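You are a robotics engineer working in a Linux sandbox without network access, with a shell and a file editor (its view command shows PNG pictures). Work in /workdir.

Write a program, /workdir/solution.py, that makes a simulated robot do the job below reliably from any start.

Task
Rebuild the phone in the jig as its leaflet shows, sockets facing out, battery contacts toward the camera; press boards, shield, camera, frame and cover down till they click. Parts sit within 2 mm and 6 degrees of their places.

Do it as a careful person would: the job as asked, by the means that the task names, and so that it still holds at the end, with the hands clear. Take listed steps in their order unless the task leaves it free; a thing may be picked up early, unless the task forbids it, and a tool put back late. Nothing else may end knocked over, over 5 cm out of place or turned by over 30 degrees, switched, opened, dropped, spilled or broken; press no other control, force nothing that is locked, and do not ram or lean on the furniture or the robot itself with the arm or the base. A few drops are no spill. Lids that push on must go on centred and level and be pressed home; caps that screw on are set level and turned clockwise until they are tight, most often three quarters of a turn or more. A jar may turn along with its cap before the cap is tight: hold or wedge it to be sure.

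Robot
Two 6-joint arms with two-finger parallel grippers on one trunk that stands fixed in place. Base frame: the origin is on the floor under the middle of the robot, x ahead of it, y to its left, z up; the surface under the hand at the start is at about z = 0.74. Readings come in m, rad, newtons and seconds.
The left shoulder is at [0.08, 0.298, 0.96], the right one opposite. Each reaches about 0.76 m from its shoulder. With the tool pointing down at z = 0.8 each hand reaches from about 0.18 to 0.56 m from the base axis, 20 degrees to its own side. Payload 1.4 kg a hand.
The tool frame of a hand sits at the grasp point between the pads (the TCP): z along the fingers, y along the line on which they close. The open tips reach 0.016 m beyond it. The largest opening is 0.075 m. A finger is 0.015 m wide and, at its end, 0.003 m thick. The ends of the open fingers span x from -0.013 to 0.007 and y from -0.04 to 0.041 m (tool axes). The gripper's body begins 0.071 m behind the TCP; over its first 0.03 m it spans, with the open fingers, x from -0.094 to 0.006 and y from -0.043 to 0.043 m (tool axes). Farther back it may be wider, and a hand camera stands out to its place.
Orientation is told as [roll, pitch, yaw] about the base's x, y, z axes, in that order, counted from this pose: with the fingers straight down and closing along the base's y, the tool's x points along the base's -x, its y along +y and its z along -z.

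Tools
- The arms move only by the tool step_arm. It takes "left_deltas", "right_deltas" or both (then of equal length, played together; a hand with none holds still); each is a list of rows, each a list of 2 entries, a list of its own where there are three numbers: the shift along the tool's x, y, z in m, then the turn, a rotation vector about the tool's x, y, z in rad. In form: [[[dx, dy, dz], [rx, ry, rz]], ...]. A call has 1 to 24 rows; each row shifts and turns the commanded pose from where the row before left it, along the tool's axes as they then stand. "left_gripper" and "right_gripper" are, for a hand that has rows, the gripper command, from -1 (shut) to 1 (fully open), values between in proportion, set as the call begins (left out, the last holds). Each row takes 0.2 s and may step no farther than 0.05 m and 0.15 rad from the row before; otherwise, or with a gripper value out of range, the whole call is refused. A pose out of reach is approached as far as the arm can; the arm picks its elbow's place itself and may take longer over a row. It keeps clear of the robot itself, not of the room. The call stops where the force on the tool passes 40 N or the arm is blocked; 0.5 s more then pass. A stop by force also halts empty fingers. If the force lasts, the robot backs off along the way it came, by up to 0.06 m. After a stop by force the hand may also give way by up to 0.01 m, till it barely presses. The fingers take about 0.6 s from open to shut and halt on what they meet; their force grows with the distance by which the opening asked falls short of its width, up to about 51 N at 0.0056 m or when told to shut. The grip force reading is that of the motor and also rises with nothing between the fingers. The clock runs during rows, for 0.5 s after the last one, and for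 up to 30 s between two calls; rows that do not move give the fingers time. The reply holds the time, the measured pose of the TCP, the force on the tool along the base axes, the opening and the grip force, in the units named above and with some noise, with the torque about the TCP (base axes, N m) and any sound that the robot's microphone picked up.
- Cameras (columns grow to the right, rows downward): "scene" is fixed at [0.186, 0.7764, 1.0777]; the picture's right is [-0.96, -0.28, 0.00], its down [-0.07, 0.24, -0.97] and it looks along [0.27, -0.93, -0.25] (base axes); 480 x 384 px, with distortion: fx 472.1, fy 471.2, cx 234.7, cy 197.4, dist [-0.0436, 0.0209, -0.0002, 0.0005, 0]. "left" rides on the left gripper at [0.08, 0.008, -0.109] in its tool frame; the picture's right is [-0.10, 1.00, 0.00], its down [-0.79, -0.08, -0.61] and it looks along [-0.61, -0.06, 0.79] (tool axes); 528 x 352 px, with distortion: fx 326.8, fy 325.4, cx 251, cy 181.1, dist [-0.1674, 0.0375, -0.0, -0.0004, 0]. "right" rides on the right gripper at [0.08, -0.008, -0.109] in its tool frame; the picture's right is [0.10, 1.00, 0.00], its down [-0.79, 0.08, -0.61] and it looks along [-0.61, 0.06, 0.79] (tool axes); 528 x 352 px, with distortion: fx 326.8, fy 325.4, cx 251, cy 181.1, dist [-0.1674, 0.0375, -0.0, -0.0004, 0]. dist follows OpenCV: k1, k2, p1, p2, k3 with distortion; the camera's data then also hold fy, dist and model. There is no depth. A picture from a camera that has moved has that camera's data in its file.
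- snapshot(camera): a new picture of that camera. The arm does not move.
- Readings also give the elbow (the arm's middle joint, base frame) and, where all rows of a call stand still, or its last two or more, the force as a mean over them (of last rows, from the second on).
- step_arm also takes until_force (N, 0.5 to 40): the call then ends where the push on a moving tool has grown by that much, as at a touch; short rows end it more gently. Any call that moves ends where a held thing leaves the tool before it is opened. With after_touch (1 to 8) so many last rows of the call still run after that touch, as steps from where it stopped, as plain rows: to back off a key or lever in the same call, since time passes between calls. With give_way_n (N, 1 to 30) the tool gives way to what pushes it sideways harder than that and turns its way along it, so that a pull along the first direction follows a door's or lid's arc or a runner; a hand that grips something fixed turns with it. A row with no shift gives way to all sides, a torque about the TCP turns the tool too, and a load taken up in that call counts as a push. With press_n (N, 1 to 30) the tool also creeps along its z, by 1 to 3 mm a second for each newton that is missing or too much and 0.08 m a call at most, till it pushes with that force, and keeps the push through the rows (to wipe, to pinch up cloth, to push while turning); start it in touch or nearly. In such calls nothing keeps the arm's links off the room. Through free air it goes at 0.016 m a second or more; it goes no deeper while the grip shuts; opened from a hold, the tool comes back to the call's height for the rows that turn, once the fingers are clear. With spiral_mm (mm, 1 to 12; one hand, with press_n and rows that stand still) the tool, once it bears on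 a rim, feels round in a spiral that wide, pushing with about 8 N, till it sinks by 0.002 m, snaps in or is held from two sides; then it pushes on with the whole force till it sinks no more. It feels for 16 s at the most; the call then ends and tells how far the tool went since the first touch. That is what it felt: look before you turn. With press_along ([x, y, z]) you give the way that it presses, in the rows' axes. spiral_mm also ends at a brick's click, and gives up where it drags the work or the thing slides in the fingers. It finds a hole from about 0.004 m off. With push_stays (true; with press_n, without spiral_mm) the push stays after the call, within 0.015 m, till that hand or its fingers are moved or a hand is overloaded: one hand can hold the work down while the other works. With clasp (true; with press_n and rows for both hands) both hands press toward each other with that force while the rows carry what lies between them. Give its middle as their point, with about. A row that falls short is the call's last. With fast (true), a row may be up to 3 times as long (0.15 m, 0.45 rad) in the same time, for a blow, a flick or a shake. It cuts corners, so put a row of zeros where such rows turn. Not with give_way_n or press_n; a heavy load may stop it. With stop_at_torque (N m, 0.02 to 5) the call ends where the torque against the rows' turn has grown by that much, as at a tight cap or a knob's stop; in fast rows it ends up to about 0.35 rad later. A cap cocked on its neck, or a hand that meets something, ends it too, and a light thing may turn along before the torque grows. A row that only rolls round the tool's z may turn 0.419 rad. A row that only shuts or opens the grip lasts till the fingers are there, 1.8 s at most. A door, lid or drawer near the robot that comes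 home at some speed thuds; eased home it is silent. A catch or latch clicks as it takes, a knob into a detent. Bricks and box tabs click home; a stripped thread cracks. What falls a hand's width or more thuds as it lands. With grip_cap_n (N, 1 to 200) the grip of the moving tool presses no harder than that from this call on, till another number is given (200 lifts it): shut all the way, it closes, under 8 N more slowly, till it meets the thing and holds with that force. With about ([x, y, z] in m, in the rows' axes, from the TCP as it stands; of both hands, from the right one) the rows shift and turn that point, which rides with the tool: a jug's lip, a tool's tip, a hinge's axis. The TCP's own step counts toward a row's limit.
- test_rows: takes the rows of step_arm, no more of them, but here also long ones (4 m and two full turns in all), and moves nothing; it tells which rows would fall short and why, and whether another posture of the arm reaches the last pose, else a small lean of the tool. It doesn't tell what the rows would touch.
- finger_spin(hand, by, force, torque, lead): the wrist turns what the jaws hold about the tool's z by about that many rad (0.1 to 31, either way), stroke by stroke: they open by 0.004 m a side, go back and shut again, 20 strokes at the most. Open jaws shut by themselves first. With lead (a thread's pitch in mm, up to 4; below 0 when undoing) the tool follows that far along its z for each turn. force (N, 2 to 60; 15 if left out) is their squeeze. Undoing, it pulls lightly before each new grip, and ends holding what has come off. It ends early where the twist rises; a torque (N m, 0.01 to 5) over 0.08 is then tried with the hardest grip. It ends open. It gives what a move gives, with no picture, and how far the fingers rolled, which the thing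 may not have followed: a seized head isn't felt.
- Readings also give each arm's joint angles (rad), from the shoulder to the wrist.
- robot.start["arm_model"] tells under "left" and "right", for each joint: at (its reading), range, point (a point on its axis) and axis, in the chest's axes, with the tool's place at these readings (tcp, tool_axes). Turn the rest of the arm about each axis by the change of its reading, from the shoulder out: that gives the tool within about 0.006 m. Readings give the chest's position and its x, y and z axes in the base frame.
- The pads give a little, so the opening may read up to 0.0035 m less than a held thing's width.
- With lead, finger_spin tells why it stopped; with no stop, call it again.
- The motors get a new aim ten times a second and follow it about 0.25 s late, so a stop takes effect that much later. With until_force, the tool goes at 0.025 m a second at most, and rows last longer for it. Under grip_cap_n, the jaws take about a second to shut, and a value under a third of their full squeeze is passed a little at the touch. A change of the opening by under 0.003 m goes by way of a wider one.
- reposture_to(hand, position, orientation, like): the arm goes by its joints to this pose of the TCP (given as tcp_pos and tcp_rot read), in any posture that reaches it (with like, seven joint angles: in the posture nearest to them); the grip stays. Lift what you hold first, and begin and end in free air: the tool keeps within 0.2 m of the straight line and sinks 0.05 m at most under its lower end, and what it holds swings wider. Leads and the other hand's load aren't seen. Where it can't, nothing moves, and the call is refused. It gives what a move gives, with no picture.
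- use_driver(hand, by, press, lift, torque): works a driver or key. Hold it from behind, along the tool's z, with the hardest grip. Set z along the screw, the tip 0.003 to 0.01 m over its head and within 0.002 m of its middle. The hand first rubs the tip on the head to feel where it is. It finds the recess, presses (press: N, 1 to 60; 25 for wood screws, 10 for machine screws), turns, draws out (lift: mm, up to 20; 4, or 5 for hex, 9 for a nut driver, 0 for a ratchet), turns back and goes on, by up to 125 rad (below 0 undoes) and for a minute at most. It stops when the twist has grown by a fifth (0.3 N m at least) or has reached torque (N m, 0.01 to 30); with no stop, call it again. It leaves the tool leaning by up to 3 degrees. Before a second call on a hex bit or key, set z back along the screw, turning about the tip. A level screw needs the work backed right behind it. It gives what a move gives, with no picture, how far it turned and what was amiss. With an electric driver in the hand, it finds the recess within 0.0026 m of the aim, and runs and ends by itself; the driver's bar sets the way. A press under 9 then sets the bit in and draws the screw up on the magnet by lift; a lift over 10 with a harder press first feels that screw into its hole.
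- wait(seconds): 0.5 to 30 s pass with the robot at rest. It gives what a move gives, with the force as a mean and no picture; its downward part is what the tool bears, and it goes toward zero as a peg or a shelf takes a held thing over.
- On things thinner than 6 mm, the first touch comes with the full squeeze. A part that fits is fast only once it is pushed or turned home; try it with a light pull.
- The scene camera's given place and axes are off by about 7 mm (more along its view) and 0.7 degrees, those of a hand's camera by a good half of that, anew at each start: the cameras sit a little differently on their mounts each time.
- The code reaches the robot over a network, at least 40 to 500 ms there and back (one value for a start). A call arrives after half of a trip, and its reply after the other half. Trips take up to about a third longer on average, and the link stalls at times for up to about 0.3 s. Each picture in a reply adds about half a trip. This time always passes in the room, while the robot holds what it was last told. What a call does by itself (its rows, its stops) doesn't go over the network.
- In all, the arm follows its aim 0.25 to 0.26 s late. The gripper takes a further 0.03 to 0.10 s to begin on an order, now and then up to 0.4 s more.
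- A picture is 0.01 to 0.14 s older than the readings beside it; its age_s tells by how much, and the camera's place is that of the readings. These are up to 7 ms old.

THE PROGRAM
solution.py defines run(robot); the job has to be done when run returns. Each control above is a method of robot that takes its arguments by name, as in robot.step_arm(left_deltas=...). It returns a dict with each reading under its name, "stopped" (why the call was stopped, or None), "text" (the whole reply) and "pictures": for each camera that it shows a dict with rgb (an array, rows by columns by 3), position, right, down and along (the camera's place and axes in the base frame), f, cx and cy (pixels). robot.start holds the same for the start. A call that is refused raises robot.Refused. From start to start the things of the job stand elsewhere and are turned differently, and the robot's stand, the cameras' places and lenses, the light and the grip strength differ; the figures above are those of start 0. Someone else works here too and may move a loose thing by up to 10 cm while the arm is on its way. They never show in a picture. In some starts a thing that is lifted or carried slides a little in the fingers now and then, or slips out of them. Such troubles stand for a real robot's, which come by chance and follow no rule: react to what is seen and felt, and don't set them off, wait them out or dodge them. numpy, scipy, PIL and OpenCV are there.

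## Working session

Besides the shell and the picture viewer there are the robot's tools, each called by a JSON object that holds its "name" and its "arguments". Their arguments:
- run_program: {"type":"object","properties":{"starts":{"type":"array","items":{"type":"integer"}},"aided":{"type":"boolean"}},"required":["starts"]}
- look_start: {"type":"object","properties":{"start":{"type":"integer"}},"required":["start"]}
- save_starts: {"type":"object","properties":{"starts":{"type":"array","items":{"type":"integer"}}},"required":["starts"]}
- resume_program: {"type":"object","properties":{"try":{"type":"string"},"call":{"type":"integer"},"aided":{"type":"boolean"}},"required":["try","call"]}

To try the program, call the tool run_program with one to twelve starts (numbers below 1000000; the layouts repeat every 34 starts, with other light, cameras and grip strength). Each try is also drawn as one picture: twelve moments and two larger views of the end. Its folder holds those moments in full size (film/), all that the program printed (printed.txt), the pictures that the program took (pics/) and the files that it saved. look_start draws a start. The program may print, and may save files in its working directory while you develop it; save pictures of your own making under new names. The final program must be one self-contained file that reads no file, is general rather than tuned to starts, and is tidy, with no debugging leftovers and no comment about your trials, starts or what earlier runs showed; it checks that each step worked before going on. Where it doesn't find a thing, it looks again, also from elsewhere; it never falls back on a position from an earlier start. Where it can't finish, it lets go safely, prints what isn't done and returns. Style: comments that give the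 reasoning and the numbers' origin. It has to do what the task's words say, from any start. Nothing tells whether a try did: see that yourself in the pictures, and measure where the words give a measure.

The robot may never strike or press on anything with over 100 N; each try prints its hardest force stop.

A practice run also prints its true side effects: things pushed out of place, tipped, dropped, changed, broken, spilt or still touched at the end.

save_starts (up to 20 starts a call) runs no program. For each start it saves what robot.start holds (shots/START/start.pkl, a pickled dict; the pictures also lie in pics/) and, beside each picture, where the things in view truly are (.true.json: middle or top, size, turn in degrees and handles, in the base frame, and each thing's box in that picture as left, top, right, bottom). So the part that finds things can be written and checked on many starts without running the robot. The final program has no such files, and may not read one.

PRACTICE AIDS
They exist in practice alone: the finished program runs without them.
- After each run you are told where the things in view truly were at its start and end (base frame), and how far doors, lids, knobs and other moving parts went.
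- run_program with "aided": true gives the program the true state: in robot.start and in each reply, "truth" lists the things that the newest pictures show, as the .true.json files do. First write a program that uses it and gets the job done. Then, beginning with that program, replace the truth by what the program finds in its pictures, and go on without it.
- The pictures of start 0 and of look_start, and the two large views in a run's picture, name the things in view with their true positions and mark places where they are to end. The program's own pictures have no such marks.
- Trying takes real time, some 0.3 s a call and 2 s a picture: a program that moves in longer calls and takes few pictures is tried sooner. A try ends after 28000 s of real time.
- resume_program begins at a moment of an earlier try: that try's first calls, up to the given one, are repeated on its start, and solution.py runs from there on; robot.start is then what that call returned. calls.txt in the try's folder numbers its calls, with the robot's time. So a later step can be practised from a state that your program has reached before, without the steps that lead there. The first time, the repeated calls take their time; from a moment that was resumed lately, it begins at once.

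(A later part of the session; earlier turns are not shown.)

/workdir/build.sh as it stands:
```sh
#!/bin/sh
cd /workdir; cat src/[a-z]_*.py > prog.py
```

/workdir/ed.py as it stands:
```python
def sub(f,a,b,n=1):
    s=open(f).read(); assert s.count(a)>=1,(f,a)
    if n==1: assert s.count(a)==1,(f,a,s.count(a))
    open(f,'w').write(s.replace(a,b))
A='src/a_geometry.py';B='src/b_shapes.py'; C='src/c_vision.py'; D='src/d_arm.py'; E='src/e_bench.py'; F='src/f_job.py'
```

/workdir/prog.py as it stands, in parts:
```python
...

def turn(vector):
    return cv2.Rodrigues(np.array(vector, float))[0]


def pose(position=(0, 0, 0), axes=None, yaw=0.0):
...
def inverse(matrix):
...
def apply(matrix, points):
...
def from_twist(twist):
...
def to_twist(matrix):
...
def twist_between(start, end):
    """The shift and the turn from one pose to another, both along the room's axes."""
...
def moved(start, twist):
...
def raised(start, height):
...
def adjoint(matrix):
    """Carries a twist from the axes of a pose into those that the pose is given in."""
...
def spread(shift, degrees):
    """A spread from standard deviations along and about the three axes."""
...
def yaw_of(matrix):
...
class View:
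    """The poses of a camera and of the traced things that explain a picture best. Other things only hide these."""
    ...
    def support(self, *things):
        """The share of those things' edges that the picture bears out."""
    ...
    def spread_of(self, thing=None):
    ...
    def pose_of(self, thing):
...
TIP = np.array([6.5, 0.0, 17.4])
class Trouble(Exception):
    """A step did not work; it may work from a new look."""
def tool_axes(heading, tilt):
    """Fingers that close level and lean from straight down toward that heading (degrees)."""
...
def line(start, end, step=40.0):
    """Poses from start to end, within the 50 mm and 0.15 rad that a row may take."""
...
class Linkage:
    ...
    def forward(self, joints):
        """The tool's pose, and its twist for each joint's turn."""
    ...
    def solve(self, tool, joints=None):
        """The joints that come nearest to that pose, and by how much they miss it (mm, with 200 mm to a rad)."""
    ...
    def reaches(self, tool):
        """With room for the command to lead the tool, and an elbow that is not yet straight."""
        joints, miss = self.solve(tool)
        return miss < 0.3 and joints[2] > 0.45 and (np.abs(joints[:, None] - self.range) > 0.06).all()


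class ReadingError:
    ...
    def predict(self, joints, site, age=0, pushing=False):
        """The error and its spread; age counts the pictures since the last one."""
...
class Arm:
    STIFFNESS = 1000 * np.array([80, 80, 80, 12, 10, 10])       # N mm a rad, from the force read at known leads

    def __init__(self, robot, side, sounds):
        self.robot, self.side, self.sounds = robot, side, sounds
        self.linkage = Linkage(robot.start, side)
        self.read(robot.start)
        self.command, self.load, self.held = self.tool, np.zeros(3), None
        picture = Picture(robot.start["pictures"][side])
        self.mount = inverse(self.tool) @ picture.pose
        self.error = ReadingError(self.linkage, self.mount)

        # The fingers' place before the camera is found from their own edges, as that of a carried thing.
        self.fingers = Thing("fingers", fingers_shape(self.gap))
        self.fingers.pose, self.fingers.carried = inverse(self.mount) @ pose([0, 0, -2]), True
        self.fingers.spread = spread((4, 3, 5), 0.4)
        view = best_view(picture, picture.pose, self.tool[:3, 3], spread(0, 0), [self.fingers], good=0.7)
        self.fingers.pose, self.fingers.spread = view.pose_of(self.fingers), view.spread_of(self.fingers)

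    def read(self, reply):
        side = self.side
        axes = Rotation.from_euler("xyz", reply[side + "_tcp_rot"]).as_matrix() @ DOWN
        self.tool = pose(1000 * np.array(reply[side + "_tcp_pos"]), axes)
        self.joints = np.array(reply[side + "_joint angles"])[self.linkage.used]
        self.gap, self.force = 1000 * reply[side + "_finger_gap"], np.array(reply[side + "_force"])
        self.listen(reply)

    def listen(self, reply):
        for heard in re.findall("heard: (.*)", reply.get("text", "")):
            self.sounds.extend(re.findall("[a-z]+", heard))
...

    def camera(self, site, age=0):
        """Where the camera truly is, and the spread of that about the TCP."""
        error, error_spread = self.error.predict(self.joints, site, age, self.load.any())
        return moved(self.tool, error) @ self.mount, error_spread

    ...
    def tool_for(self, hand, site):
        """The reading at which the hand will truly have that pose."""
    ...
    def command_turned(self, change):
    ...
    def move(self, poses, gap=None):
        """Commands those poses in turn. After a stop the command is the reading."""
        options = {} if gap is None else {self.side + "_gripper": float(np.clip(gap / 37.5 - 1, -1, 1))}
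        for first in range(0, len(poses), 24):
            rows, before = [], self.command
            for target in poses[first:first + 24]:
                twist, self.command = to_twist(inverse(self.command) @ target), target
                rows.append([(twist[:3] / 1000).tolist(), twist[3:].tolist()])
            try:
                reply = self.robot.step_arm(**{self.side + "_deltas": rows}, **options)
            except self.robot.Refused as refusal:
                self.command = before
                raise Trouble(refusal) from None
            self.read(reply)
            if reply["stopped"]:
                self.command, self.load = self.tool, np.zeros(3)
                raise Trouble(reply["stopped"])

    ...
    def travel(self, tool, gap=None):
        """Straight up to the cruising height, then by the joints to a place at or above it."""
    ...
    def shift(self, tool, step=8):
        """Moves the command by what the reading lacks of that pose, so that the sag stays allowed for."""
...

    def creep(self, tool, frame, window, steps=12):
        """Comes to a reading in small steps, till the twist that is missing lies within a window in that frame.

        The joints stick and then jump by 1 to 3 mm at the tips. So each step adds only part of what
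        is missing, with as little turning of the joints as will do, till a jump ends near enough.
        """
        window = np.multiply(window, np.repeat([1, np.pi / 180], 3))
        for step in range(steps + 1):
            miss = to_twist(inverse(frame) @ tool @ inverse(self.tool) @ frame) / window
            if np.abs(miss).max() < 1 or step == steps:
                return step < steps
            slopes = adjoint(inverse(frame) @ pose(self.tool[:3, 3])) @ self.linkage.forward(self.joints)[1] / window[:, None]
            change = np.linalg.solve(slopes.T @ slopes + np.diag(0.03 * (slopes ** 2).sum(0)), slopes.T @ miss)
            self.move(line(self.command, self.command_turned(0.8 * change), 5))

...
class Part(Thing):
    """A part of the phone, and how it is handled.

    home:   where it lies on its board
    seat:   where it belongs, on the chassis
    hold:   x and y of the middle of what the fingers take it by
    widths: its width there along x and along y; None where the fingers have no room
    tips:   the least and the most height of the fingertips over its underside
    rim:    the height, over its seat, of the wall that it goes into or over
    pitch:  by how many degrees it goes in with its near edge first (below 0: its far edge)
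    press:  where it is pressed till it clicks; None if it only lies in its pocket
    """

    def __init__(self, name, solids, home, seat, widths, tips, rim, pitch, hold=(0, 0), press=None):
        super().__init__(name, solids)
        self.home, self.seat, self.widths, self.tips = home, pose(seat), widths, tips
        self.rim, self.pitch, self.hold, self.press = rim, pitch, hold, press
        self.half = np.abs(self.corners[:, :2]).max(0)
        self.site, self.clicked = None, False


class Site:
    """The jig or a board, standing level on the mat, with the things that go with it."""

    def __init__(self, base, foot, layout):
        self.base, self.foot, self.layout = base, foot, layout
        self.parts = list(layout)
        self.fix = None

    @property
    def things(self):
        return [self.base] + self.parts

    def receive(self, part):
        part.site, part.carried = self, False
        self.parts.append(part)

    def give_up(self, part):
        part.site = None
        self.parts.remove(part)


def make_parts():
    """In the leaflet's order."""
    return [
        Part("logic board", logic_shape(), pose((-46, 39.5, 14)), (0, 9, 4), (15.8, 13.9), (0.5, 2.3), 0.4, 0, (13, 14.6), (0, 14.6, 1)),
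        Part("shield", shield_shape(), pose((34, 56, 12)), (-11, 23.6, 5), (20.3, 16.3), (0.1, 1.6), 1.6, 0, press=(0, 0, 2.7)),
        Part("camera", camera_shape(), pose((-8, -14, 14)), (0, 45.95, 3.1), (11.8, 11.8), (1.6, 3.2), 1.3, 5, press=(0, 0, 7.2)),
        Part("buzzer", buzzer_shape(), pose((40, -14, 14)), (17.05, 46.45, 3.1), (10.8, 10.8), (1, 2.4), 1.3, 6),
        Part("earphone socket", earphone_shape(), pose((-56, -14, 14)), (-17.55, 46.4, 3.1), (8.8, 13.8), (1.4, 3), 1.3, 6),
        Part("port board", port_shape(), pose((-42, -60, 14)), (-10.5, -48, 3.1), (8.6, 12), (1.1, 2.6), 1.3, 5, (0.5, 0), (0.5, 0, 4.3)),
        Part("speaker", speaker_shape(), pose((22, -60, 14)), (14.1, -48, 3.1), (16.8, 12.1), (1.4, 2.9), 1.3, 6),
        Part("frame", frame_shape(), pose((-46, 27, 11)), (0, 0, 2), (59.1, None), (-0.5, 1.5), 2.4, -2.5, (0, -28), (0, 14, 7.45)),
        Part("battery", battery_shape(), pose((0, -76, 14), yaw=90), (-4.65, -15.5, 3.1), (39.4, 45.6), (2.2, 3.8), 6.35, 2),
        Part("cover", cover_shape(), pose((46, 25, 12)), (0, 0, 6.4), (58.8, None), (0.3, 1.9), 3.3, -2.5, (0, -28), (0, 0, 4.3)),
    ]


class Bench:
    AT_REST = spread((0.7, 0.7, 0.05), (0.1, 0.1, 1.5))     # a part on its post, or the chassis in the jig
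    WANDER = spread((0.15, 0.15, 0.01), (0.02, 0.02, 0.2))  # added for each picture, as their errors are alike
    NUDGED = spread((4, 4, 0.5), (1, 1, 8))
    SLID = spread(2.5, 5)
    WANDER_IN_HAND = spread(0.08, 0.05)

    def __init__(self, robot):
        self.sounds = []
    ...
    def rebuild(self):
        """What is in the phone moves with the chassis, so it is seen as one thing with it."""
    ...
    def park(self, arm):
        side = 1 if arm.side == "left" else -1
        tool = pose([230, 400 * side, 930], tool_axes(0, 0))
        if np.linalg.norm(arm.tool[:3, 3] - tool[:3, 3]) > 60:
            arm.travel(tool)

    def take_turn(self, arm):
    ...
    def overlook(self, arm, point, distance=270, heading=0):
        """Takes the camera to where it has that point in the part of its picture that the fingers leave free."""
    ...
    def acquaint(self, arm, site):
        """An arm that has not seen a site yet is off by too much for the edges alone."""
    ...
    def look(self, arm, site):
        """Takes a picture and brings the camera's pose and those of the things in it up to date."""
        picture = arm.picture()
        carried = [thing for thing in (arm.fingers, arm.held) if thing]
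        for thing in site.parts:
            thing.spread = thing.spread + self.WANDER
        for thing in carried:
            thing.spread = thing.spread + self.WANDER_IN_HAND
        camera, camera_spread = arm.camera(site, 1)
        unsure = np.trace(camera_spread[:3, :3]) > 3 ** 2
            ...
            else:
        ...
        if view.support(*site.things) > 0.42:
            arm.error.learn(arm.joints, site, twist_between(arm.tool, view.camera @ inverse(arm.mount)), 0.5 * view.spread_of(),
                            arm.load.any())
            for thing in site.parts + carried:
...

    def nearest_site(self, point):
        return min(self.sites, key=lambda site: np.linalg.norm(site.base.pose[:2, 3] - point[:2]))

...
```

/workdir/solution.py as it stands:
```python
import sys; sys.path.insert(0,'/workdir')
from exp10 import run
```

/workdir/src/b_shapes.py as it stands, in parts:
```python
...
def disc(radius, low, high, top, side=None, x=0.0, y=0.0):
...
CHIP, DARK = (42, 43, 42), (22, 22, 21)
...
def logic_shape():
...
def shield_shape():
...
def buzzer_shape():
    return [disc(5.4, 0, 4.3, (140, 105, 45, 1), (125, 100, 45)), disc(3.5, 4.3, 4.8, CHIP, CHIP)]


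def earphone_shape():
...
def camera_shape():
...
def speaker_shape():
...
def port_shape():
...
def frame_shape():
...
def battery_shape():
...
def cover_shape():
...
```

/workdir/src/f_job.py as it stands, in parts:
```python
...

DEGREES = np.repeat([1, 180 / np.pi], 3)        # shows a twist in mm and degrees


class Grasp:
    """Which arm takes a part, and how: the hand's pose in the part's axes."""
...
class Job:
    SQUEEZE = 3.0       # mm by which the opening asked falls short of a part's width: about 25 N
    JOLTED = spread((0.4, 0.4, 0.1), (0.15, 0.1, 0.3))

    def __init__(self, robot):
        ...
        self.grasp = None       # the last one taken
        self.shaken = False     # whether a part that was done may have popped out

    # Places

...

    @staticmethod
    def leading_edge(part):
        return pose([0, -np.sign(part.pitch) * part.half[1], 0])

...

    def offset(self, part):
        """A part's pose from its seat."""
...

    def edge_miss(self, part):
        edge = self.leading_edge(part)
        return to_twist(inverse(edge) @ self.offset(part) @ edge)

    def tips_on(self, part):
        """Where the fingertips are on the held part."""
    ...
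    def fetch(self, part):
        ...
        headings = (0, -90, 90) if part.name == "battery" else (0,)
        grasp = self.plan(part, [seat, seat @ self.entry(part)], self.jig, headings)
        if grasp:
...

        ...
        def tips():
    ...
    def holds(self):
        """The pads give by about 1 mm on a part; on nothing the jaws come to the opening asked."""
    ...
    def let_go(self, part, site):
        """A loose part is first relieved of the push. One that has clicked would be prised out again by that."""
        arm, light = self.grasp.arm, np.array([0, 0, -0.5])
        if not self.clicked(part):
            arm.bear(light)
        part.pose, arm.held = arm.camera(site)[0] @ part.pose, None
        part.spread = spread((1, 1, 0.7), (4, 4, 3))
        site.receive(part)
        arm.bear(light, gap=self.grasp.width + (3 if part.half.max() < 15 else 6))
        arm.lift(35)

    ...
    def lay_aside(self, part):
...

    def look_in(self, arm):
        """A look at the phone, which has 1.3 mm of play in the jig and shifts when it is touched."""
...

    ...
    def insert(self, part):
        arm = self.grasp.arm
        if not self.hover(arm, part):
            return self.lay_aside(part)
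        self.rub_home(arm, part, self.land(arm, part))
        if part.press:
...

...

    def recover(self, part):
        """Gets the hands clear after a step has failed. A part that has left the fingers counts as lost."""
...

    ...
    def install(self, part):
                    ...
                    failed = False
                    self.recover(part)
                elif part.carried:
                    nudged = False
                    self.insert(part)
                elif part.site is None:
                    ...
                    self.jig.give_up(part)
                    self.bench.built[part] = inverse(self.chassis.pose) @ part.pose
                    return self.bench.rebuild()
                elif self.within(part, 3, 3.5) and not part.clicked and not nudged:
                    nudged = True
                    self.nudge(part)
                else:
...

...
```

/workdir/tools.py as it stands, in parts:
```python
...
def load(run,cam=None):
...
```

```bash
cd /workdir; cp -r src old/src_025; cat > p2.py <<'E'
from ed import *
sub(B,'''    return [disc(5.4, 0, 4.3, (140, 105, 45, 1), (125, 100, 45)), disc(3.5, 4.3, 4.8, CHIP, CHIP)]''',
'''    return [disc(5.3, 0, 4.5, (150, 115, 55, 1), (110, 90, 42, 1)), disc(3.65, 4.5, 4.5, CHIP, CHIP)]''')

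# ---- arm
sub(D,'''        """With room for the command to lead the tool, and an elbow that is not yet straight."""
        joints, miss = self.solve(tool)
        return miss < 0.3 and joints[2] > 0.45 and''','''        """With room for the command to lead the tool. With its elbow bent by under 0.7 rad the arm does not keep still."""
        joints, miss = self.solve(tool)
        return miss < 0.3 and joints[2] > 0.75 and''')
sub(D,'''from the force read at known leads

''','''from the force read at known leads
    PLAY = 0.0055       # rad by which the first joint's motor turns before the arm follows; no weight takes that up

''')
sub(D,'''        self.read(robot.start)
        self.command, self.load, self.held = self.tool, np.zeros(3), None
''','''        self.slack, self.swing = 0.0, self.linkage.rest[0]
        self.read(robot.start)
        self.command, self.held = self.tool, None
        self.sag, self.load = None, np.zeros(3)         # while in touch: the command's lead before, and the push since
''')
sub(D,'''        self.tool = pose(1000 * np.array(reply[side + "_tcp_pos"]), axes)
        self.joints = np.array(reply[side + "_joint angles"])[self.linkage.used]
''','''        tool = pose(1000 * np.array(reply[side + "_tcp_pos"]), axes)
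        # The joints' own readings are rounded to 0.5 mm at the tips; the tool's is finer.
        self.joints = self.linkage.solve(tool, np.array(reply[side + "_joint angles"])[self.linkage.used])[0]
        self.slack = np.clip(self.slack + self.swing - self.joints[0], -self.PLAY / 2, self.PLAY / 2)
        self.swing = self.joints[0]
        self.tool = moved(tool, self.slack * self.linkage.forward(self.joints)[1][:, 0])
''')
sub(D,'''self.error.predict(self.joints, site, age, self.load.any())''','''self.error.predict(self.joints, site, age, self.pushing)''')
sub(D,'''    def camera(self, site, age=0):''','''    @property
    def pushing(self):
        return self.sag is not None

    def camera(self, site, age=0):''')
sub(D,'''                self.command, self.load = self.tool, np.zeros(3)''','''                self.command, self.sag, self.load = self.tool, None, np.zeros(3)''')
s=open(D).read(); i=s.index('    def creep(self')
s=s[:i]+'''    def step(self, miss, frame, window):
        """Adds most of a missing twist (mm and degrees, in that frame) to the command.

        The joints stick and then jump by 1 to 3 mm at the tips, so they are turned as little as will
        do. The window tells how much each entry of the twist matters.
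        """
        slopes = adjoint(inverse(frame) @ pose(self.tool[:3, 3])) @ self.linkage.forward(self.joints)[1]
        slopes *= (DEGREES / window)[:, None]
        change = np.linalg.solve(slopes.T @ slopes + np.diag(0.03 * (slopes ** 2).sum(0)), slopes.T @ (miss / window))
        self.move(line(self.command, self.command_turned(0.8 * change), 5))

    def creep(self, tool, frame, window):
        """Steps toward a reading till it is missed by less than the window, or till something is heard."""
        heard = len(self.sounds)
        for _ in range(10):
            miss = DEGREES * to_twist(inverse(frame) @ tool @ inverse(self.tool) @ frame)
            if (np.abs(miss) < window).all() or len(self.sounds) > heard:
                return
            self.step(miss, frame, np.array(window))

    def expect_touch(self):
        if not self.pushing:
            self.sag = twist_between(self.tool, self.command)

    def bear(self, force):
        """Has the fingertips push with that much more force (N) than before the first call.

        Merely lowering the command would bend the soft wrist and let the tips slide off. So each
        joint's command leads by its share of the torque, divided by its stiffness.
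        """
        self.expect_touch()
        tool, jacobian = self.linkage.forward(self.joints)
        change, self.load = force - self.load, np.array(force, float)
        torque = jacobian.T @ np.r_[change, np.cross(tool[:3, :3] @ TIP, change)]
        target = self.command_turned(torque / self.STIFFNESS)
        self.move(line(self.command, target, 6) + [target])

    def relax(self, gap=None):
        """Ends a push: the command leads the reading as it did in free air."""
        target = moved(self.tool, self.sag) if self.pushing else self.command
        self.sag, self.load = None, np.zeros(3)
        self.move(line(self.command, target, 15) + [target], gap)

    def lift(self, height):
        """Rises from among the parts. The shoulder has the most friction; it goes first, or the tips would swing out."""
        if self.pushing:
            self.relax()
        first = self.command_turned([0, -0.03, 0, 0, 0, 0])
        self.move([first] + line(first, raised(self.command, height + 10), 10))

'''
open(D,'w').write(s)
sub(F,'''DEGREES = np.repeat([1, 180 / np.pi], 3)        # shows a twist in mm and degrees


''','')
sub(A,'''def turn(vector):''','''DEGREES = np.repeat([1, 180 / np.pi], 3)        # shows a twist in mm and degrees


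def turn(vector):''')

# ---- bench
s=open(E).read(); i=s.index('    rim:    the height'); j=s.index('class Site:')
s=s[:i]+'''    rim:    the height, over its seat, of the wall that it goes into or over
    lead:   x and y (-1 to 1) of the edge or corner that goes in first and is then slid up to the wall
    rise:   how much higher the opposite side is meanwhile
    press:  where it is pressed till it clicks; None if it only lies in its pocket
    """

    def __init__(self, name, solids, home, seat, widths, tips, rim, lead=(0, 0), rise=0.0, hold=(0, 0), press=None):
        super().__init__(name, solids)
        self.home, self.seat, self.widths, self.tips = home, pose(seat), widths, tips
        self.rim, self.lead, self.rise, self.hold, self.press = rim, np.array(lead, float), rise, hold, press
        self.half = np.abs(self.corners[:, :2]).max(0)
        self.corner = pose([*(self.lead * self.half), 0])
        # A lid goes over the phone, so its far wall is drawn back against that.
        self.lid = self.half[1] > 50
        self.way = -self.lead if self.lid else self.lead
        self.site, self.clicked = None, False

    def entry(self, along, height, slant=1.0):
        """Its pose as it goes in, from its seat: so far along its way, so high, and with that share of the rise."""
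        x, y = self.lead * slant * self.rise / (2 * self.half)
        return pose([*(along * self.way), height]) @ self.corner @ pose(axes=turn([-y, x, 0])) @ inverse(self.corner)


'''+s[j:]
i=s.index('def make_parts():'); j=s.index('class Bench:')
s=s[:i]+'''def make_parts():
    """In the leaflet's order. Loose parts lead with their outer corner, which leans the fingers away from their neighbours."""
    return [
        Part("logic board", logic_shape(), pose((-46, 39.5, 14)), (0, 9, 4), (15.8, 13.9), (0.5, 2.3), 0.4,
             hold=(13, 14.6), press=(0, 14.6, 1)),
        Part("shield", shield_shape(), pose((34, 56, 12)), (-11, 23.6, 5), (20.3, 16.3), (0.1, 1.6), 1.6, press=(0, 0, 2.7)),
        Part("camera", camera_shape(), pose((-8, -14, 14)), (0, 45.95, 3.1), (11.8, 11.8), (1.6, 3.2), 1.5,
             (0, 1), 1.0, press=(0, 0, 7.2)),
        Part("buzzer", buzzer_shape(), pose((40, -14, 14)), (17.05, 46.45, 3.1), (10.7, 10.7), (1, 2.6), 1.5, (0.7, 0.7), 2.0),
        Part("earphone socket", earphone_shape(), pose((-56, -14, 14)), (-17.55, 46.4, 3.1), (8.8, 13.8), (1.2, 3), 1.5, (-1, 1), 1.5),
        Part("port board", port_shape(), pose((-42, -60, 14)), (-10.5, -48, 3.1), (8.6, 12), (1.1, 2.6), 1.5,
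             (0, 1), 1.0, (0.5, 0), (0.5, 0, 4.3)),
        Part("speaker", speaker_shape(), pose((22, -60, 14)), (14.1, -48, 3.1), (16.8, 12.1), (1.2, 2.9), 1.5, (1, 1), 1.6),
        Part("frame", frame_shape(), pose((-46, 27, 11)), (0, 0, 2), (59.1, None), (-0.5, 1.5), 2.4,
             (0, 1), 12, (0, -28), (0, 14, 7.45)),
        Part("battery", battery_shape(), pose((0, -76, 14), yaw=90), (-4.65, -15.5, 3.1), (39.4, 45.6), (2.2, 3.8), 6.35, (1, 1), 2.0),
        Part("cover", cover_shape(), pose((46, 25, 12)), (0, 0, 6.4), (58.8, None), (0.3, 1.9), 3.1, (0, 1), 12, (0, -28), (0, 0, 4.3)),
    ]


'''+s[j:]
open(E,'w').write(s)
sub(E,'pose([230, 400 * side, 930]','pose([230, 340 * side, 1000]')
sub(E,'''0.5 * view.spread_of(),
                            arm.load.any())''','''0.5 * view.spread_of(),
                            arm.pushing)''')
sub(E,'''    def nearest_site(self''','''    def weigh(self, part, views, guess, guess_spread):
        """Fits a part in the phone to several views, from a guess of its pose on the chassis. Gives merit, pose and spread."""
        merit = 0
        for view in views:
            others = [copy.copy(thing) for thing in view.traced]
            for twin, at in zip(others, view.poses):
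                twin.pose = at
            twin, chassis = others.pop(view.traced.index(part)), view.pose_of(self.chassis)
            twin.pose, twin.spread = chassis @ guess, guess_spread
            fit = View(view.picture, view.camera, chassis[:3, 3], spread(0, 0), [twin], others)
            merit, guess, guess_spread = merit + fit.merit, inverse(chassis) @ fit.poses[0], fit.spread_of(twin) + self.WANDER
        return merit, guess, guess_spread

    def nearest_site(self''')

# ---- job
s=open(F).read()
i=s.index('    @staticmethod\n    def leading_edge'); j=s.index('    def offset(self')
s=s[:i]+s[j:]
s=s.replace('''    def edge_miss(self, part):
        edge = self.leading_edge(part)
        return to_twist(inverse(edge) @ self.offset(part) @ edge)
''','''    def miss(self, part, goal):
        """The twist (mm and degrees) that the part's leading corner lacks of a pose given from the seat."""
        return DEGREES * twist_between(self.offset(part) @ part.corner, goal @ part.corner)
''')
s=s.replace('seat @ self.entry(part)]','seat @ part.entry(0, 0)]')
s=s.replace('''    JOLTED = spread((0.4, 0.4, 0.1), (0.15, 0.1, 0.3))
''','''    IN_JIG = spread((0.9, 0.9, 0.15), (0.2, 0.15, 0.6))     # the phone has 1.3 mm of play there
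    FIRM = 3.5          # N upward at which something bears the hand; the joints' friction alone reads up to 2.5
''')
s=s.replace('''        self.shaken = False     # whether a part that was done may have popped out
''','''        self.popped = 0         # how many parts have popped out and not clicked in again
''')
s=s.replace('''        arm, light = self.grasp.arm, np.array([0, 0, -0.5])
        if not self.clicked(part):
            arm.bear(light)
''','''        arm = self.grasp.arm
        if arm.pushing and not self.clicked(part):
            arm.relax()
''')
s=s.replace("arm.bear(light, gap=self.grasp.width + (3 if part.half.max() < 15 else 6))","arm.relax(self.grasp.width + (3.5 if part.half.max() < 15 else 6))")
i=s.index('    def look_in(self'); j=s.index('    def recover(self')
s=s[:i]+'''    def jolt(self):
        """When touched, the phone may shift in the jig; it is never far from its middle."""
        chassis, base = self.chassis, self.jig.base.pose
        chassis.pose = base @ from_twist(0.85 * to_twist(inverse(base) @ chassis.pose))
        chassis.spread = 0.72 * chassis.spread + 0.28 * self.IN_JIG

    def look_in(self, arm):
        part = arm.held
        if arm.pushing:
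            self.jolt()
        if arm.pushing and part:
            # What is pushed on may swivel between the pads.
            axis = (inverse(part.pose) @ arm.fingers.pose)[:3, 1]
            swivel = np.radians(1.5) * np.r_[np.cross(self.tips_on(part), axis), axis]
            part.spread = part.spread + np.outer(swivel, swivel)
        view = self.bench.look(arm, self.jig)
        if part and not self.holds():
            raise Trouble(f"the {part.name} has left the fingers")
        return view

    def clicked(self, part):
        """Whether the part in work has snapped in. Which part a pop comes from is not to be heard, so pops are counted."""
        while self.bench.sounds:
            sound = self.bench.sounds.pop(0)
            if sound == "snap" and part.press and not part.clicked:
                part.clicked = True
            else:
                self.popped = max(0, self.popped + (sound == "pop") - (sound == "snap"))
        return part.clicked

    @staticmethod
    def window(part):
        """How closely a part is steered. The pockets leave 0.55 mm a side, but a wall guides what leads."""
        return np.r_[np.where(part.lead, 0.9, 0.6), 1.5, 1.2, np.minimum(1.5, np.degrees(0.4 / part.half))]

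    def hover(self, arm, part, along):
        """Brings the leading corner to 3 mm over the rim. Gives False if the part has slid too far in the fingers."""
        def target(height):
            return arm.tool_for(self.seat(part) @ part.entry(along, height) @ inverse(part.pose) @ arm.fingers.pose, self.jig)

        def well_held():
            slid = DEGREES * to_twist(inverse(part.pose) @ arm.fingers.pose @ inverse(self.grasp.hand))
            return (self.tips_on(part)[2] > part.tips[0] - 1 and np.abs(slid[3:]).max() < 12
                    and arm.linkage.reaches(pose([-12, 0, 0]) @ target(0)))

        self.bench.acquaint(arm, self.jig)
        if not well_held():
            return False
        arm.travel(target(45))
        self.look_in(arm)
        if not well_held():
            return False
        arm.shift(target(part.rim + 14))
        arm.creep(target(part.rim + 8), self.seat(part) @ part.corner, (1.5, 2, 2, 2, 2, 2))
        self.look_in(arm)
        for _ in range(5):
            if not well_held():
                return False
            arm.creep(target(part.rim + 3), self.seat(part) @ part.corner, self.window(part))
            self.look_in(arm)
            if self.clicked(part) or (np.abs(self.miss(part, part.entry(along, part.rim + 3))) < 1.4 * self.window(part)).all():
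                return True
        raise Trouble(f"the {part.name} does not come to rest over its place")

    def steer(self, arm, part, goal, steps, firm=FIRM):
        """Steers the held part toward a pose, but down only by about 1 mm a step, and only till something bears it."""
        arm.expect_touch()
        window = self.window(part) * [0.7, 0.7, 0.4, 0.7, 1, 1]
        for _ in range(steps):
            miss, borne = self.miss(part, goal), arm.force[2]
            # A reading below 0 tells that the joints' friction has to be turned round first, at about 0.3 N a mm.
            miss[2] = np.clip(miss[2], 1.5 * min(borne, 0) - 1.3, 0)
            if borne > firm:
                miss[2:5] = [borne > firm + 2, 0, 0]
            if self.clicked(part) or (np.abs(miss) < window).all():
                return
            arm.step(miss, self.seat(part) @ part.corner, window)

    def rub_home(self, arm, part):
        """Slides the landed part till its leading sides are at the wall and the others are clear of the rim."""
        for turns in range(6):
            if self.clicked(part):
                return
            self.look_in(arm)
            at = -self.miss(part, np.eye(4))[:3]
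            along, across = (at[:2] * np.sign(part.way))[part.lead != 0], np.abs(at[:2])[part.lead == 0]
            low = at[2] < part.rim - 0.6
            if (along > 2.5).any() or np.abs(at[:2]).max() > 6:
                break
            if (along > -0.2).all() and (across < 0.55 + 0.1 * turns).all() and (low or part.press and (turns > 1 or not part.rise)):
                return
            # What is not yet below the rim would pass over the wall, so it is only brought near the middle.
            self.steer(arm, part, part.entry(1.6 if low else -0.3, part.rim - 2), 6, self.FIRM + 0.4 * turns)
        raise Trouble(f"the {part.name} does not go in")

    def push(self, arm, sideways, down):
        arm.bear(self.chassis.pose[:3, :3] @ [*sideways, -down])

    def press_held(self, arm, part):
        """Presses while the fingers still keep the part from turning. A lid is first shut like a hinged one."""
        for slant, height in ((0.4, 0.3), (0, -0.3), (0, -1)) * int(part.lid):
            self.steer(arm, part, part.entry(1.3, height, slant), 6)
            if self.clicked(part):
                return
            self.look_in(arm)
        for force in (1.5, 3, 5, 8):
            if not self.clicked(part):
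                self.push(arm, part.way, force)

    def insert(self, part):
        # A lid starts well beyond the phone, where the round corners leave it room sideways.
        arm, along = self.grasp.arm, -3.5 if part.lid else -1.6
        if not self.hover(arm, part, along):
            return self.lay_aside(part)
        self.steer(arm, part, part.entry(along, part.rim - 2), 14)
        self.rub_home(arm, part)
        if part.press:
            self.press_held(arm, part)
        self.let_go(part, self.jig)
        self.inspect(arm, part)

    # Checking and mending

    def inspect(self, arm, part):
        """Measures a part in the phone from two sides; from one alone, farther and higher look alike."""
        self.jolt()
        self.jolt()
        part.pose, part.spread = self.seat(part), spread((1, 1, 0.7), (4, 4, 3))
        point, views = self.seat(part)[:3, 3], []
        inward = -35 if arm.side == "left" else 35
        for distance, heading in ((150, 0), (150, inward), (200, inward / 2), (200, -inward / 2)):
            if len(views) < 2 and self.bench.overlook(arm, point, distance + part.half[1], heading):
                view = self.bench.look(arm, self.jig)
                views += [view] * int(view.support(self.jig.base, self.chassis) > 0.42 and view.support(part) > 0.3)
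        if self.clicked(part) and not self.popped:
            return
        if not views:
            self.jig.give_up(part)
            raise Trouble(f"the {part.name} is not in its place")

        # With one side on the rim a part's top is off by only 2 or 3 px, so each way of lying is tried by itself.
        seat = inverse(self.chassis.pose) @ self.seat(part)
        merit, at, at_spread = self.bench.weigh(part, views, seat, spread((0.5, 0.5, 0.15), (1, 1, 2)))
        fits = [(merit + 3, at, at_spread),
                self.bench.weigh(part, views, inverse(self.chassis.pose) @ part.pose, spread(0.3, 1))]
        for angle in np.radians(range(0, 360, 45)):
            way = np.array([np.cos(angle), np.sin(angle), 0])
            slope = part.rim / (2 * np.hypot(*(way[:2] * part.half)))
            guess = seat @ pose(way + [0, 0, part.rim / 2], turn(slope * np.cross(way, [0, 0, 1])))
            fits.append(self.bench.weigh(part, views, guess, spread((0.7, 0.7, 0.2), (2, 2, 5))))
        _, at, part.spread = max(fits, key=lambda fit: fit[0])
        part.pose = self.chassis.pose @ at

    def within(self, part, shift, height):
        """The task allows 2 mm and 6 degrees; a quarter of that is left for the error of measuring."""
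        miss = DEGREES * to_twist(self.offset(part))
        lean = min(4, np.degrees(1.2 / part.half.max()) + 0.5) * height
        turned = abs(miss[5]) * (part.name != "buzzer")
        return np.hypot(*miss[:2]) < shift and miss[2] < height and np.hypot(*miss[3:5]) < lean and turned < 4.5 * height

    def touch(self, part):
        """Sets the shut fingertips on a part in the phone. Gives the arm."""
        at = self.chassis.pose @ self.bench.built[part] if part in self.bench.built else part.pose
        point = apply(at, part.press or (0, 0, part.height))
        for tilt, arm in itertools.product(range(20, 51, 5), self.bench.arms):
            hand = pose(axes=tool_axes(90 + yaw_of(self.chassis.pose), tilt))
            hand[:3, 3] = point - hand[:3, :3] @ TIP
            if arm.linkage.reaches(pose([15, 0, 0]) @ arm.tool_for(hand, self.jig)):
                break
        else:
            raise Trouble(f"the {part.name} is out of reach")
        self.bench.take_turn(arm)
        self.bench.acquaint(arm, self.jig)
        arm.travel(arm.tool_for(raised(hand, 45), self.jig), 0)
        self.look_in(arm)
        arm.shift(arm.tool_for(raised(hand, 13), self.jig))
        for height, window in ((6, 1.5), (2.5, 1), (0.6, 1)):
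            arm.creep(arm.tool_for(raised(hand, height), self.jig), pose(point), (window, window, window, 3, 3, 3))
            if height > 1:
                self.look_in(arm)
        return arm

    def nudge(self, part):
        """Rubs a part toward its seat with the fingertips, and presses it down."""
        arm, away = self.touch(part), self.offset(part)
        way = -(away[:2, 3] - part.height * away[:2, 2])
        way /= max(np.linalg.norm(way), 0.5)
        steps = [(0, 2.5), (1.5, 2.5), (2.5, 3), (3, 3.5), (0, 3)] + [(0, force) for force in (6, 9, 13) if part.press]
        for sideways, force in steps:
            if not self.clicked(part):
                self.push(arm, sideways * way, force)
        arm.lift(35)
        self.inspect(arm, part)

    def refasten(self, part):
        """After a pop, presses the parts that can be reached, the nearest first, till as many have clicked again."""
        fastened = [other for other in self.bench.built if other.press]
        lids = [other for other in fastened if other.lid]
        if lids:
            fastened = [other for other in fastened if other.seat[2, 3] + other.height > lids[-1].seat[2, 3] + lids[-1].height - 0.1]
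        for other in sorted(fastened, key=lambda other: np.linalg.norm(other.seat[:2, 3] - part.seat[:2, 3])):
            if self.popped:
                arm, before = self.touch(other), self.popped
                for force in (3, 5, 8, 11):
                    if self.popped == before:
                        self.push(arm, (0, 0), force)
                        self.clicked(other)
                arm.lift(35)

'''+s[j:]
s=s.replace('''                    self.bench.built[part] = inverse(self.chassis.pose) @ part.pose
                    return self.bench.rebuild()
''','''                    self.bench.built[part] = inverse(self.chassis.pose) @ part.pose
                    self.bench.rebuild()
                elif part.clicked and self.popped:
                    part.clicked, self.popped = False, self.popped - 1
''')
s=s.replace('''                    self.recover(part)
                elif part.carried:''','''                    self.recover(part)
                elif part in self.bench.built:
                    return self.refasten(part)
                elif part.carried:''')
open(F,'w').write(s)
E
python3 p2.py && ./build.sh && python3 -c "import prog" && sed -n '/def recover/,$p' src/f_job.py
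```

```text
    def recover(self, part):
        """Gets the hands clear after a step has failed. A part that has left the fingers counts as lost."""
        for arm in self.bench.arms:
            if arm.held and not self.holds():
                part.pose, part.carried, arm.held = arm.camera(self.jig)[0] @ part.pose, False, None
            if arm.held and self.clicked(part):
                self.let_go(part, self.jig)
            elif arm.tool[2, 3] < CRUISE - 20:
                arm.lift(35)

    def done(self, part):
        """A part clicks only in its place, so a click counts for more than a measurement."""
        if part.press:
            return self.clicked(part) and self.within(part, 3, 2.5)
        return self.within(part, 1.5, 1)

    def install(self, part):
        """Works on a part till it is seen in its place, and has clicked if it is to."""
        nudged = failed = False
        for _ in range(14):
            try:
                if failed:
                    failed = False
                    self.recover(part)
                elif part in self.bench.built:
                    return self.refasten(part)
                elif part.carried:
                    nudged = False
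                    self.insert(part)
                elif part.site is None:
                    self.bench.search(part, part.pose[:3, 3])
                elif part.site is not self.jig:
                    self.fetch(part)
                elif self.done(part):
                    self.jig.give_up(part)
                    self.bench.built[part] = inverse(self.chassis.pose) @ part.pose
                    self.bench.rebuild()
                elif part.clicked and self.popped:
                    part.clicked, self.popped = False, self.popped - 1
                elif self.within(part, 3, 3.5) and not part.clicked and not nudged:
                    nudged = True
                    self.nudge(part)
                else:
                    self.fetch(part)
            except Trouble as trouble:
                print(trouble)
                failed = True
        raise Trouble(f"the {part.name} does not get into its place")

    def withdraw(self):
        """Lays down what is still held, and takes both hands away."""
        for arm in self.bench.arms:
            try:
                if arm.held:
                    self.lay_aside(arm.held)
                self.bench.park(arm)
            except Trouble as trouble:
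                print(trouble)


def run(robot):
    job = Job(robot)
    try:
        job.bench.survey()
        for part in job.bench.parts:
            job.install(part)
    except Trouble as trouble:
        print(trouble)
    job.withdraw()
    missing = [part.name for part in job.bench.parts if part not in job.bench.built]
    print("Not in the phone: " + ", ".join(missing) if missing else "The phone is rebuilt.")
```

```bash
cd /workdir; ls; wc -l src/*.py; cat devh.py; cat mk.sh build.sh sh.sh
```

```text
__pycache__
ba.py
build.sh
dev.py
devh.py
ed.py
exp1.py
exp10.py
exp2.py
exp3.py
exp4.py
exp5.py
exp6.py
exp7.py
exp8.py
exp9.py
greyV2.pkl
jigV2.pkl
kin.py
layouts.pkl
m_all.py
m_finger.py
mk.sh
models.py
mont.py
old
p1.py
p2.py
par.json
pics
prog.py
rect.py
runs
sh.sh
shots
solution.py
src
start0
t24.py
t5.py
t_seek.py
t_seek2.py
tools.py
u1.py
u10.py
u11.py
u12.py
u13.py
u14.py
u2.py
u3.py
u4.py
u5.py
u6.py
u7.py
u8.py
u9.py
v
vis.py
whiteV3.pkl
zz.py
   83 src/a_geometry.py
  210 src/b_shapes.py
  311 src/c_vision.py
  275 src/d_arm.py
  290 src/e_bench.py
  476 src/f_job.py
 1645 total
"""development harness"""
import sys,time,pickle,os,traceback; sys.path.insert(0,'/workdir')
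os.environ['OMP_NUM_THREADS']='1'
import numpy as np, cv2
import prog as S
from prog import *
np.set_printoptions(precision=2,suppress=True,linewidth=200)
MAXFAIL=4
SKIP=('stopped in','t:','left_','right_','chest','left joints','right joints')
NAMES={'logic board':'teal logic board','shield':'silver shield cover','camera':'square camera module','buzzer':'round gold buzzer motor','earphone socket':'blue earphone socket','speaker':'black ringer speaker','port board':'green port board','frame':'white middle frame','battery':'slim black battery','cover':'red back cover'}
def tr(R,part):
    t=R.truth.get(NAMES[part.name]); c=R.truth.get('stripped grey chassis')
    if t and c:
        d=1000*(np.array(t['centre'])-c['centre']); print(f"   TRUTH[{t['n']}]",part.name,'xy',np.round([-d[1]-part.seat[0,3],d[0]-part.seat[1,3]],1),'yaw',t['yaw']-c['yaw'],'tilt',t['tilt'],t['foot_top_z'],'chassis',c['centre'],c['yaw'])
class Rob:
    def __init__(s,robot,start=None,n=0): s.robot=robot; s.start=start or robot.start; s.Refused=robot.Refused; s.n=n; s.truth={}; s.t=0; s.t0=time.time()
    def __getstate__(s): return {}
    def __getattr__(s,name):
        if name.startswith('__'): raise AttributeError(name)
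        def f(**kw):
            r=getattr(s.robot,name)(**kw); s.n+=1; s.t=r.get('t',s.t)
            for t in r.get('truth',[]) or []: s.truth[t['name']]=dict(t,n=s.n)
            if name=='snapshot':
                if 'heard' in r.get('text',''): print(f'   [{s.n}] snapshot',re.findall('heard.*',r['text']))
            else:
                ex=[l[:110] for l in r['text'].split('\n') if l.strip() and not l.startswith(SKIP)]
                if ex or r.get('stopped'): print(f'   [{s.n}] t={s.t}',r.get("stopped") or '',ex)
            return r
        return f
def gam(im,g=0.65): return (255*(np.clip(im,0,255)/255)**g).astype(np.uint8)[...,::-1].copy()
def zoom(view,centre=None,half=(70,50),scale=4,mode='pd'):
    P=view.picture
    if centre is None:
        f=[at for t,at in view.placed if t.name=='fingers'][0]; centre=apply(f,TIP+[0,0,3])
    elif isinstance(centre,str): centre=[at for t,at in view.placed if t.name.startswith(centre)][0][:3,3]
    c=P.project(np.array(centre,float)); hx,hy=half
    X,Y=np.meshgrid(np.arange(hx,-hx,-1/scale),np.arange(hy,-hy,-1/scale)); uv=np.stack([X,Y],-1)+c
    im=gam(P.sample(uv)); out=[]
    if 'p' in mode: out.append(im.copy())
    if 'd' in mode:
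        E=Edges(P,view.placed,len(view.traced),3); d=im.copy()
        w,pl=agreement(E.place,E.worth,np.zeros(len(E.place)),1.0) if len(E.place) else ([],[])
        for u,ww,wt in zip(E.uv,w,E.weight):
            a=(np.array(half)-(u-c))*scale
            cv2.circle(d,tuple((a*16).astype(int)),18,(0,255,0) if ww>0.2*wt else (0,0,255),-1,cv2.LINE_AA,4)
        out.append(d)
    if 'r' in mode: out.append(gam(cv2.GaussianBlur(cast(uv/P.f,view.placed)[1][...,:3].astype(np.float32),(0,0),0.5*scale)))
    return np.hstack(out)
def tw(T): return (to_twist(T)*DEGREES).round(1)
def instrument(R):
    os.makedirs('z',exist_ok=True)
    look0=S.Bench.look; sight0=S.Bench.sight; cr0=S.Arm.creep
    def look(self,arm,site,*a,**k):
        cam,sp=arm.camera(site,1); t0=time.process_time(); v=look0(self,arm,site,*a,**k); t0=time.process_time()-t0
        d=twist_between(cam@inverse(arm.mount),v.camera@inverse(arm.mount))*DEGREES
        print(f' look[{R.n}] {arm.side[0]} {t0:.1f}s q{v.support(*[t for t in v.traced if not t.carried]):.2f} d',d.round(1),' '.join(f'{t.name[:3]}{v.support(t):.2f}' for t,n in zip(v.traced,v.sought) if n>3))
        w=copy.copy(v); w.picture=copy.copy(v.picture); w.picture.rgb=v.picture.rgb.astype(np.uint8)
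        pickle.dump(w,open(f'z/{R.n:03d}.pkl','wb'))
        return v
    def sight(self,arm,site,*a,**k):
        ok=sight0(self,arm,site,*a,**k); print(f' sight[{R.n}]',arm.side,site.base.name,ok,(site.base.pose[:3,3].round(),round(float(yaw_of(site.base.pose)),1)) if ok else ''); return ok
    def creep(self,tool,frame,*a,**k):
        tr=[]; mv=self.move
        m=lambda: -to_twist(inverse(frame)@tool@inverse(self.tool)@frame)
        tr.append(m())
        def move(*aa,**kk): mv(*aa,**kk); tr.append(m())
        self.move=move
        try: ok=cr0(self,tool,frame,*a,**k)
        finally: del self.move
        print(f'  creep[{R.n}] {ok}',' '.join('(%.1f %.1f %.1f)'%tuple(x[:3]) for x in tr),'rot',(57.3*m()[3:]).round(1))
        return ok
    S.Arm.creep=creep; S.Bench.look=look; S.Bench.sight=sight
    def wrap(name,after=None,before=None,cls=Job):
        f=getattr(cls,name)
        def g(self,*a,**k):
            if before: before(self,*a,**k)
            r=f(self,*a,**k)
            if after: after(self,*a,**k)
            return r
        setattr(cls,name,g)
    def st(tag):
        def f(J,arm,*a):
            p=arm.held
            if p: print(f'{tag}[{R.n}]',np.round(a,1) if tag=='.push' else '','edge',(J.edge_miss(p)*DEGREES).round(1),'F',arm.force,'tips',J.tips_on(p).round(1),round(arm.gap,1))
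            elif tag=='.push': print(f'.push[{R.n}]',np.round(a,1),arm.force)
        return f
    wrap('look_in',st('.look')); wrap('push',st('.push')); wrap('hover',st('hover')); wrap('rub_home',st('rubbed'))
    wrap('pick',lambda J,g: print(f'picked[{R.n}] tip',(J.tips_on(g.part)-[*g.tip[:2],0]).round(1),'rot',tw(inverse(g.part.pose)@g.arm.fingers.pose@inverse(g.hand))[3:],round(g.arm.gap,1)),
         lambda J,g: print(f'pick[{R.n}]',g.part.name,g.arm.side,g.heading,round(180-lean_of(g.hand))))
    wrap('inspect',lambda J,arm,p: (print(f'INSPECT[{R.n}]',p.name,tw(J.offset(p)),'sd',(np.sqrt(np.diag(p.spread))*DEGREES).round(1),J.clicked(p)),tr(R,p)))
    wrap('insert',None,lambda J,p: checkpoint(R,J,f'{R.n}'))
    wrap('install',None,lambda J,p: (print('=====',p.name),checkpoint(R,J,f'{R.n}')))
    ins=Job.install; fails=[0]
    def cnt(J,p):
        fails[0]+=1
        if fails[0]>MAXFAIL: raise RuntimeError('too many recoveries')
    wrap('recover',None,cnt)
    wrap('recover',None,lambda J,p: (print(f'RECOVER[{R.n}]',J.grasp and J.grasp.arm.gap),tr(R,p)))
    wrap('nudge',None,lambda J,p: print(f'NUDGE[{R.n}]'))
    wrap('set_down',None,lambda J,*a: print(f'SETDOWN[{R.n}]'))
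    wrap('search',lambda b,p,*a: (print(f'FOUND[{R.n}]',tw(p.pose)),tr(R,p)),lambda b,p,*a: print(f'SEARCH[{R.n}]'),Bench)
def loadview(f):
    v=pickle.load(open(f,'rb')); v.picture.rgb=v.picture.rgb.astype(np.float32); return v
def checkpoint(R,obj,tag):
    pickle.dump((R.n,R.start,obj),open(f'ck_{tag}.pkl','wb')); print(f'.ck {tag} t={R.t} real={time.time()-R.t0:.0f}')
def restore(robot,f):
    n,start,J=pickle.load(open(f,'rb')); R=Rob(robot,start,n)
    for a in J.bench.arms: a.robot=R
    return R,J
def main(robot,ck=None,which=range(10)):
    if ck: R,J=restore(robot,ck); instrument(R)
    else: R=Rob(robot); instrument(R); J=Job(R)
    try:
        if not ck: J.bench.survey()
        for i in which:
            if J.bench.parts[i] not in J.bench.built: J.install(J.bench.parts[i])
        if len(which)==10: J.withdraw()
    except Exception: traceback.print_exc(file=sys.stdout)
    print(f'END calls {R.n} real {time.time()-R.t0:.0f}'); print('\n'*3000)
#!/bin/sh
cd /workdir; ./build.sh; python3 -c "import devh" && printf "import sys; sys.path.insert(0,'/workdir')\nimport devh\ndef run(robot): devh.main(robot,$1)\n" > solution.py; date
#!/bin/sh
cd /workdir; cat src/[a-z]_*.py > prog.py
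#!/bin/sh
grep -v '^$\|^ look\|^  creep\|^\.\|^ sight' /workdir/runs/$1*/printed.txt -h | cut -c1-170
```

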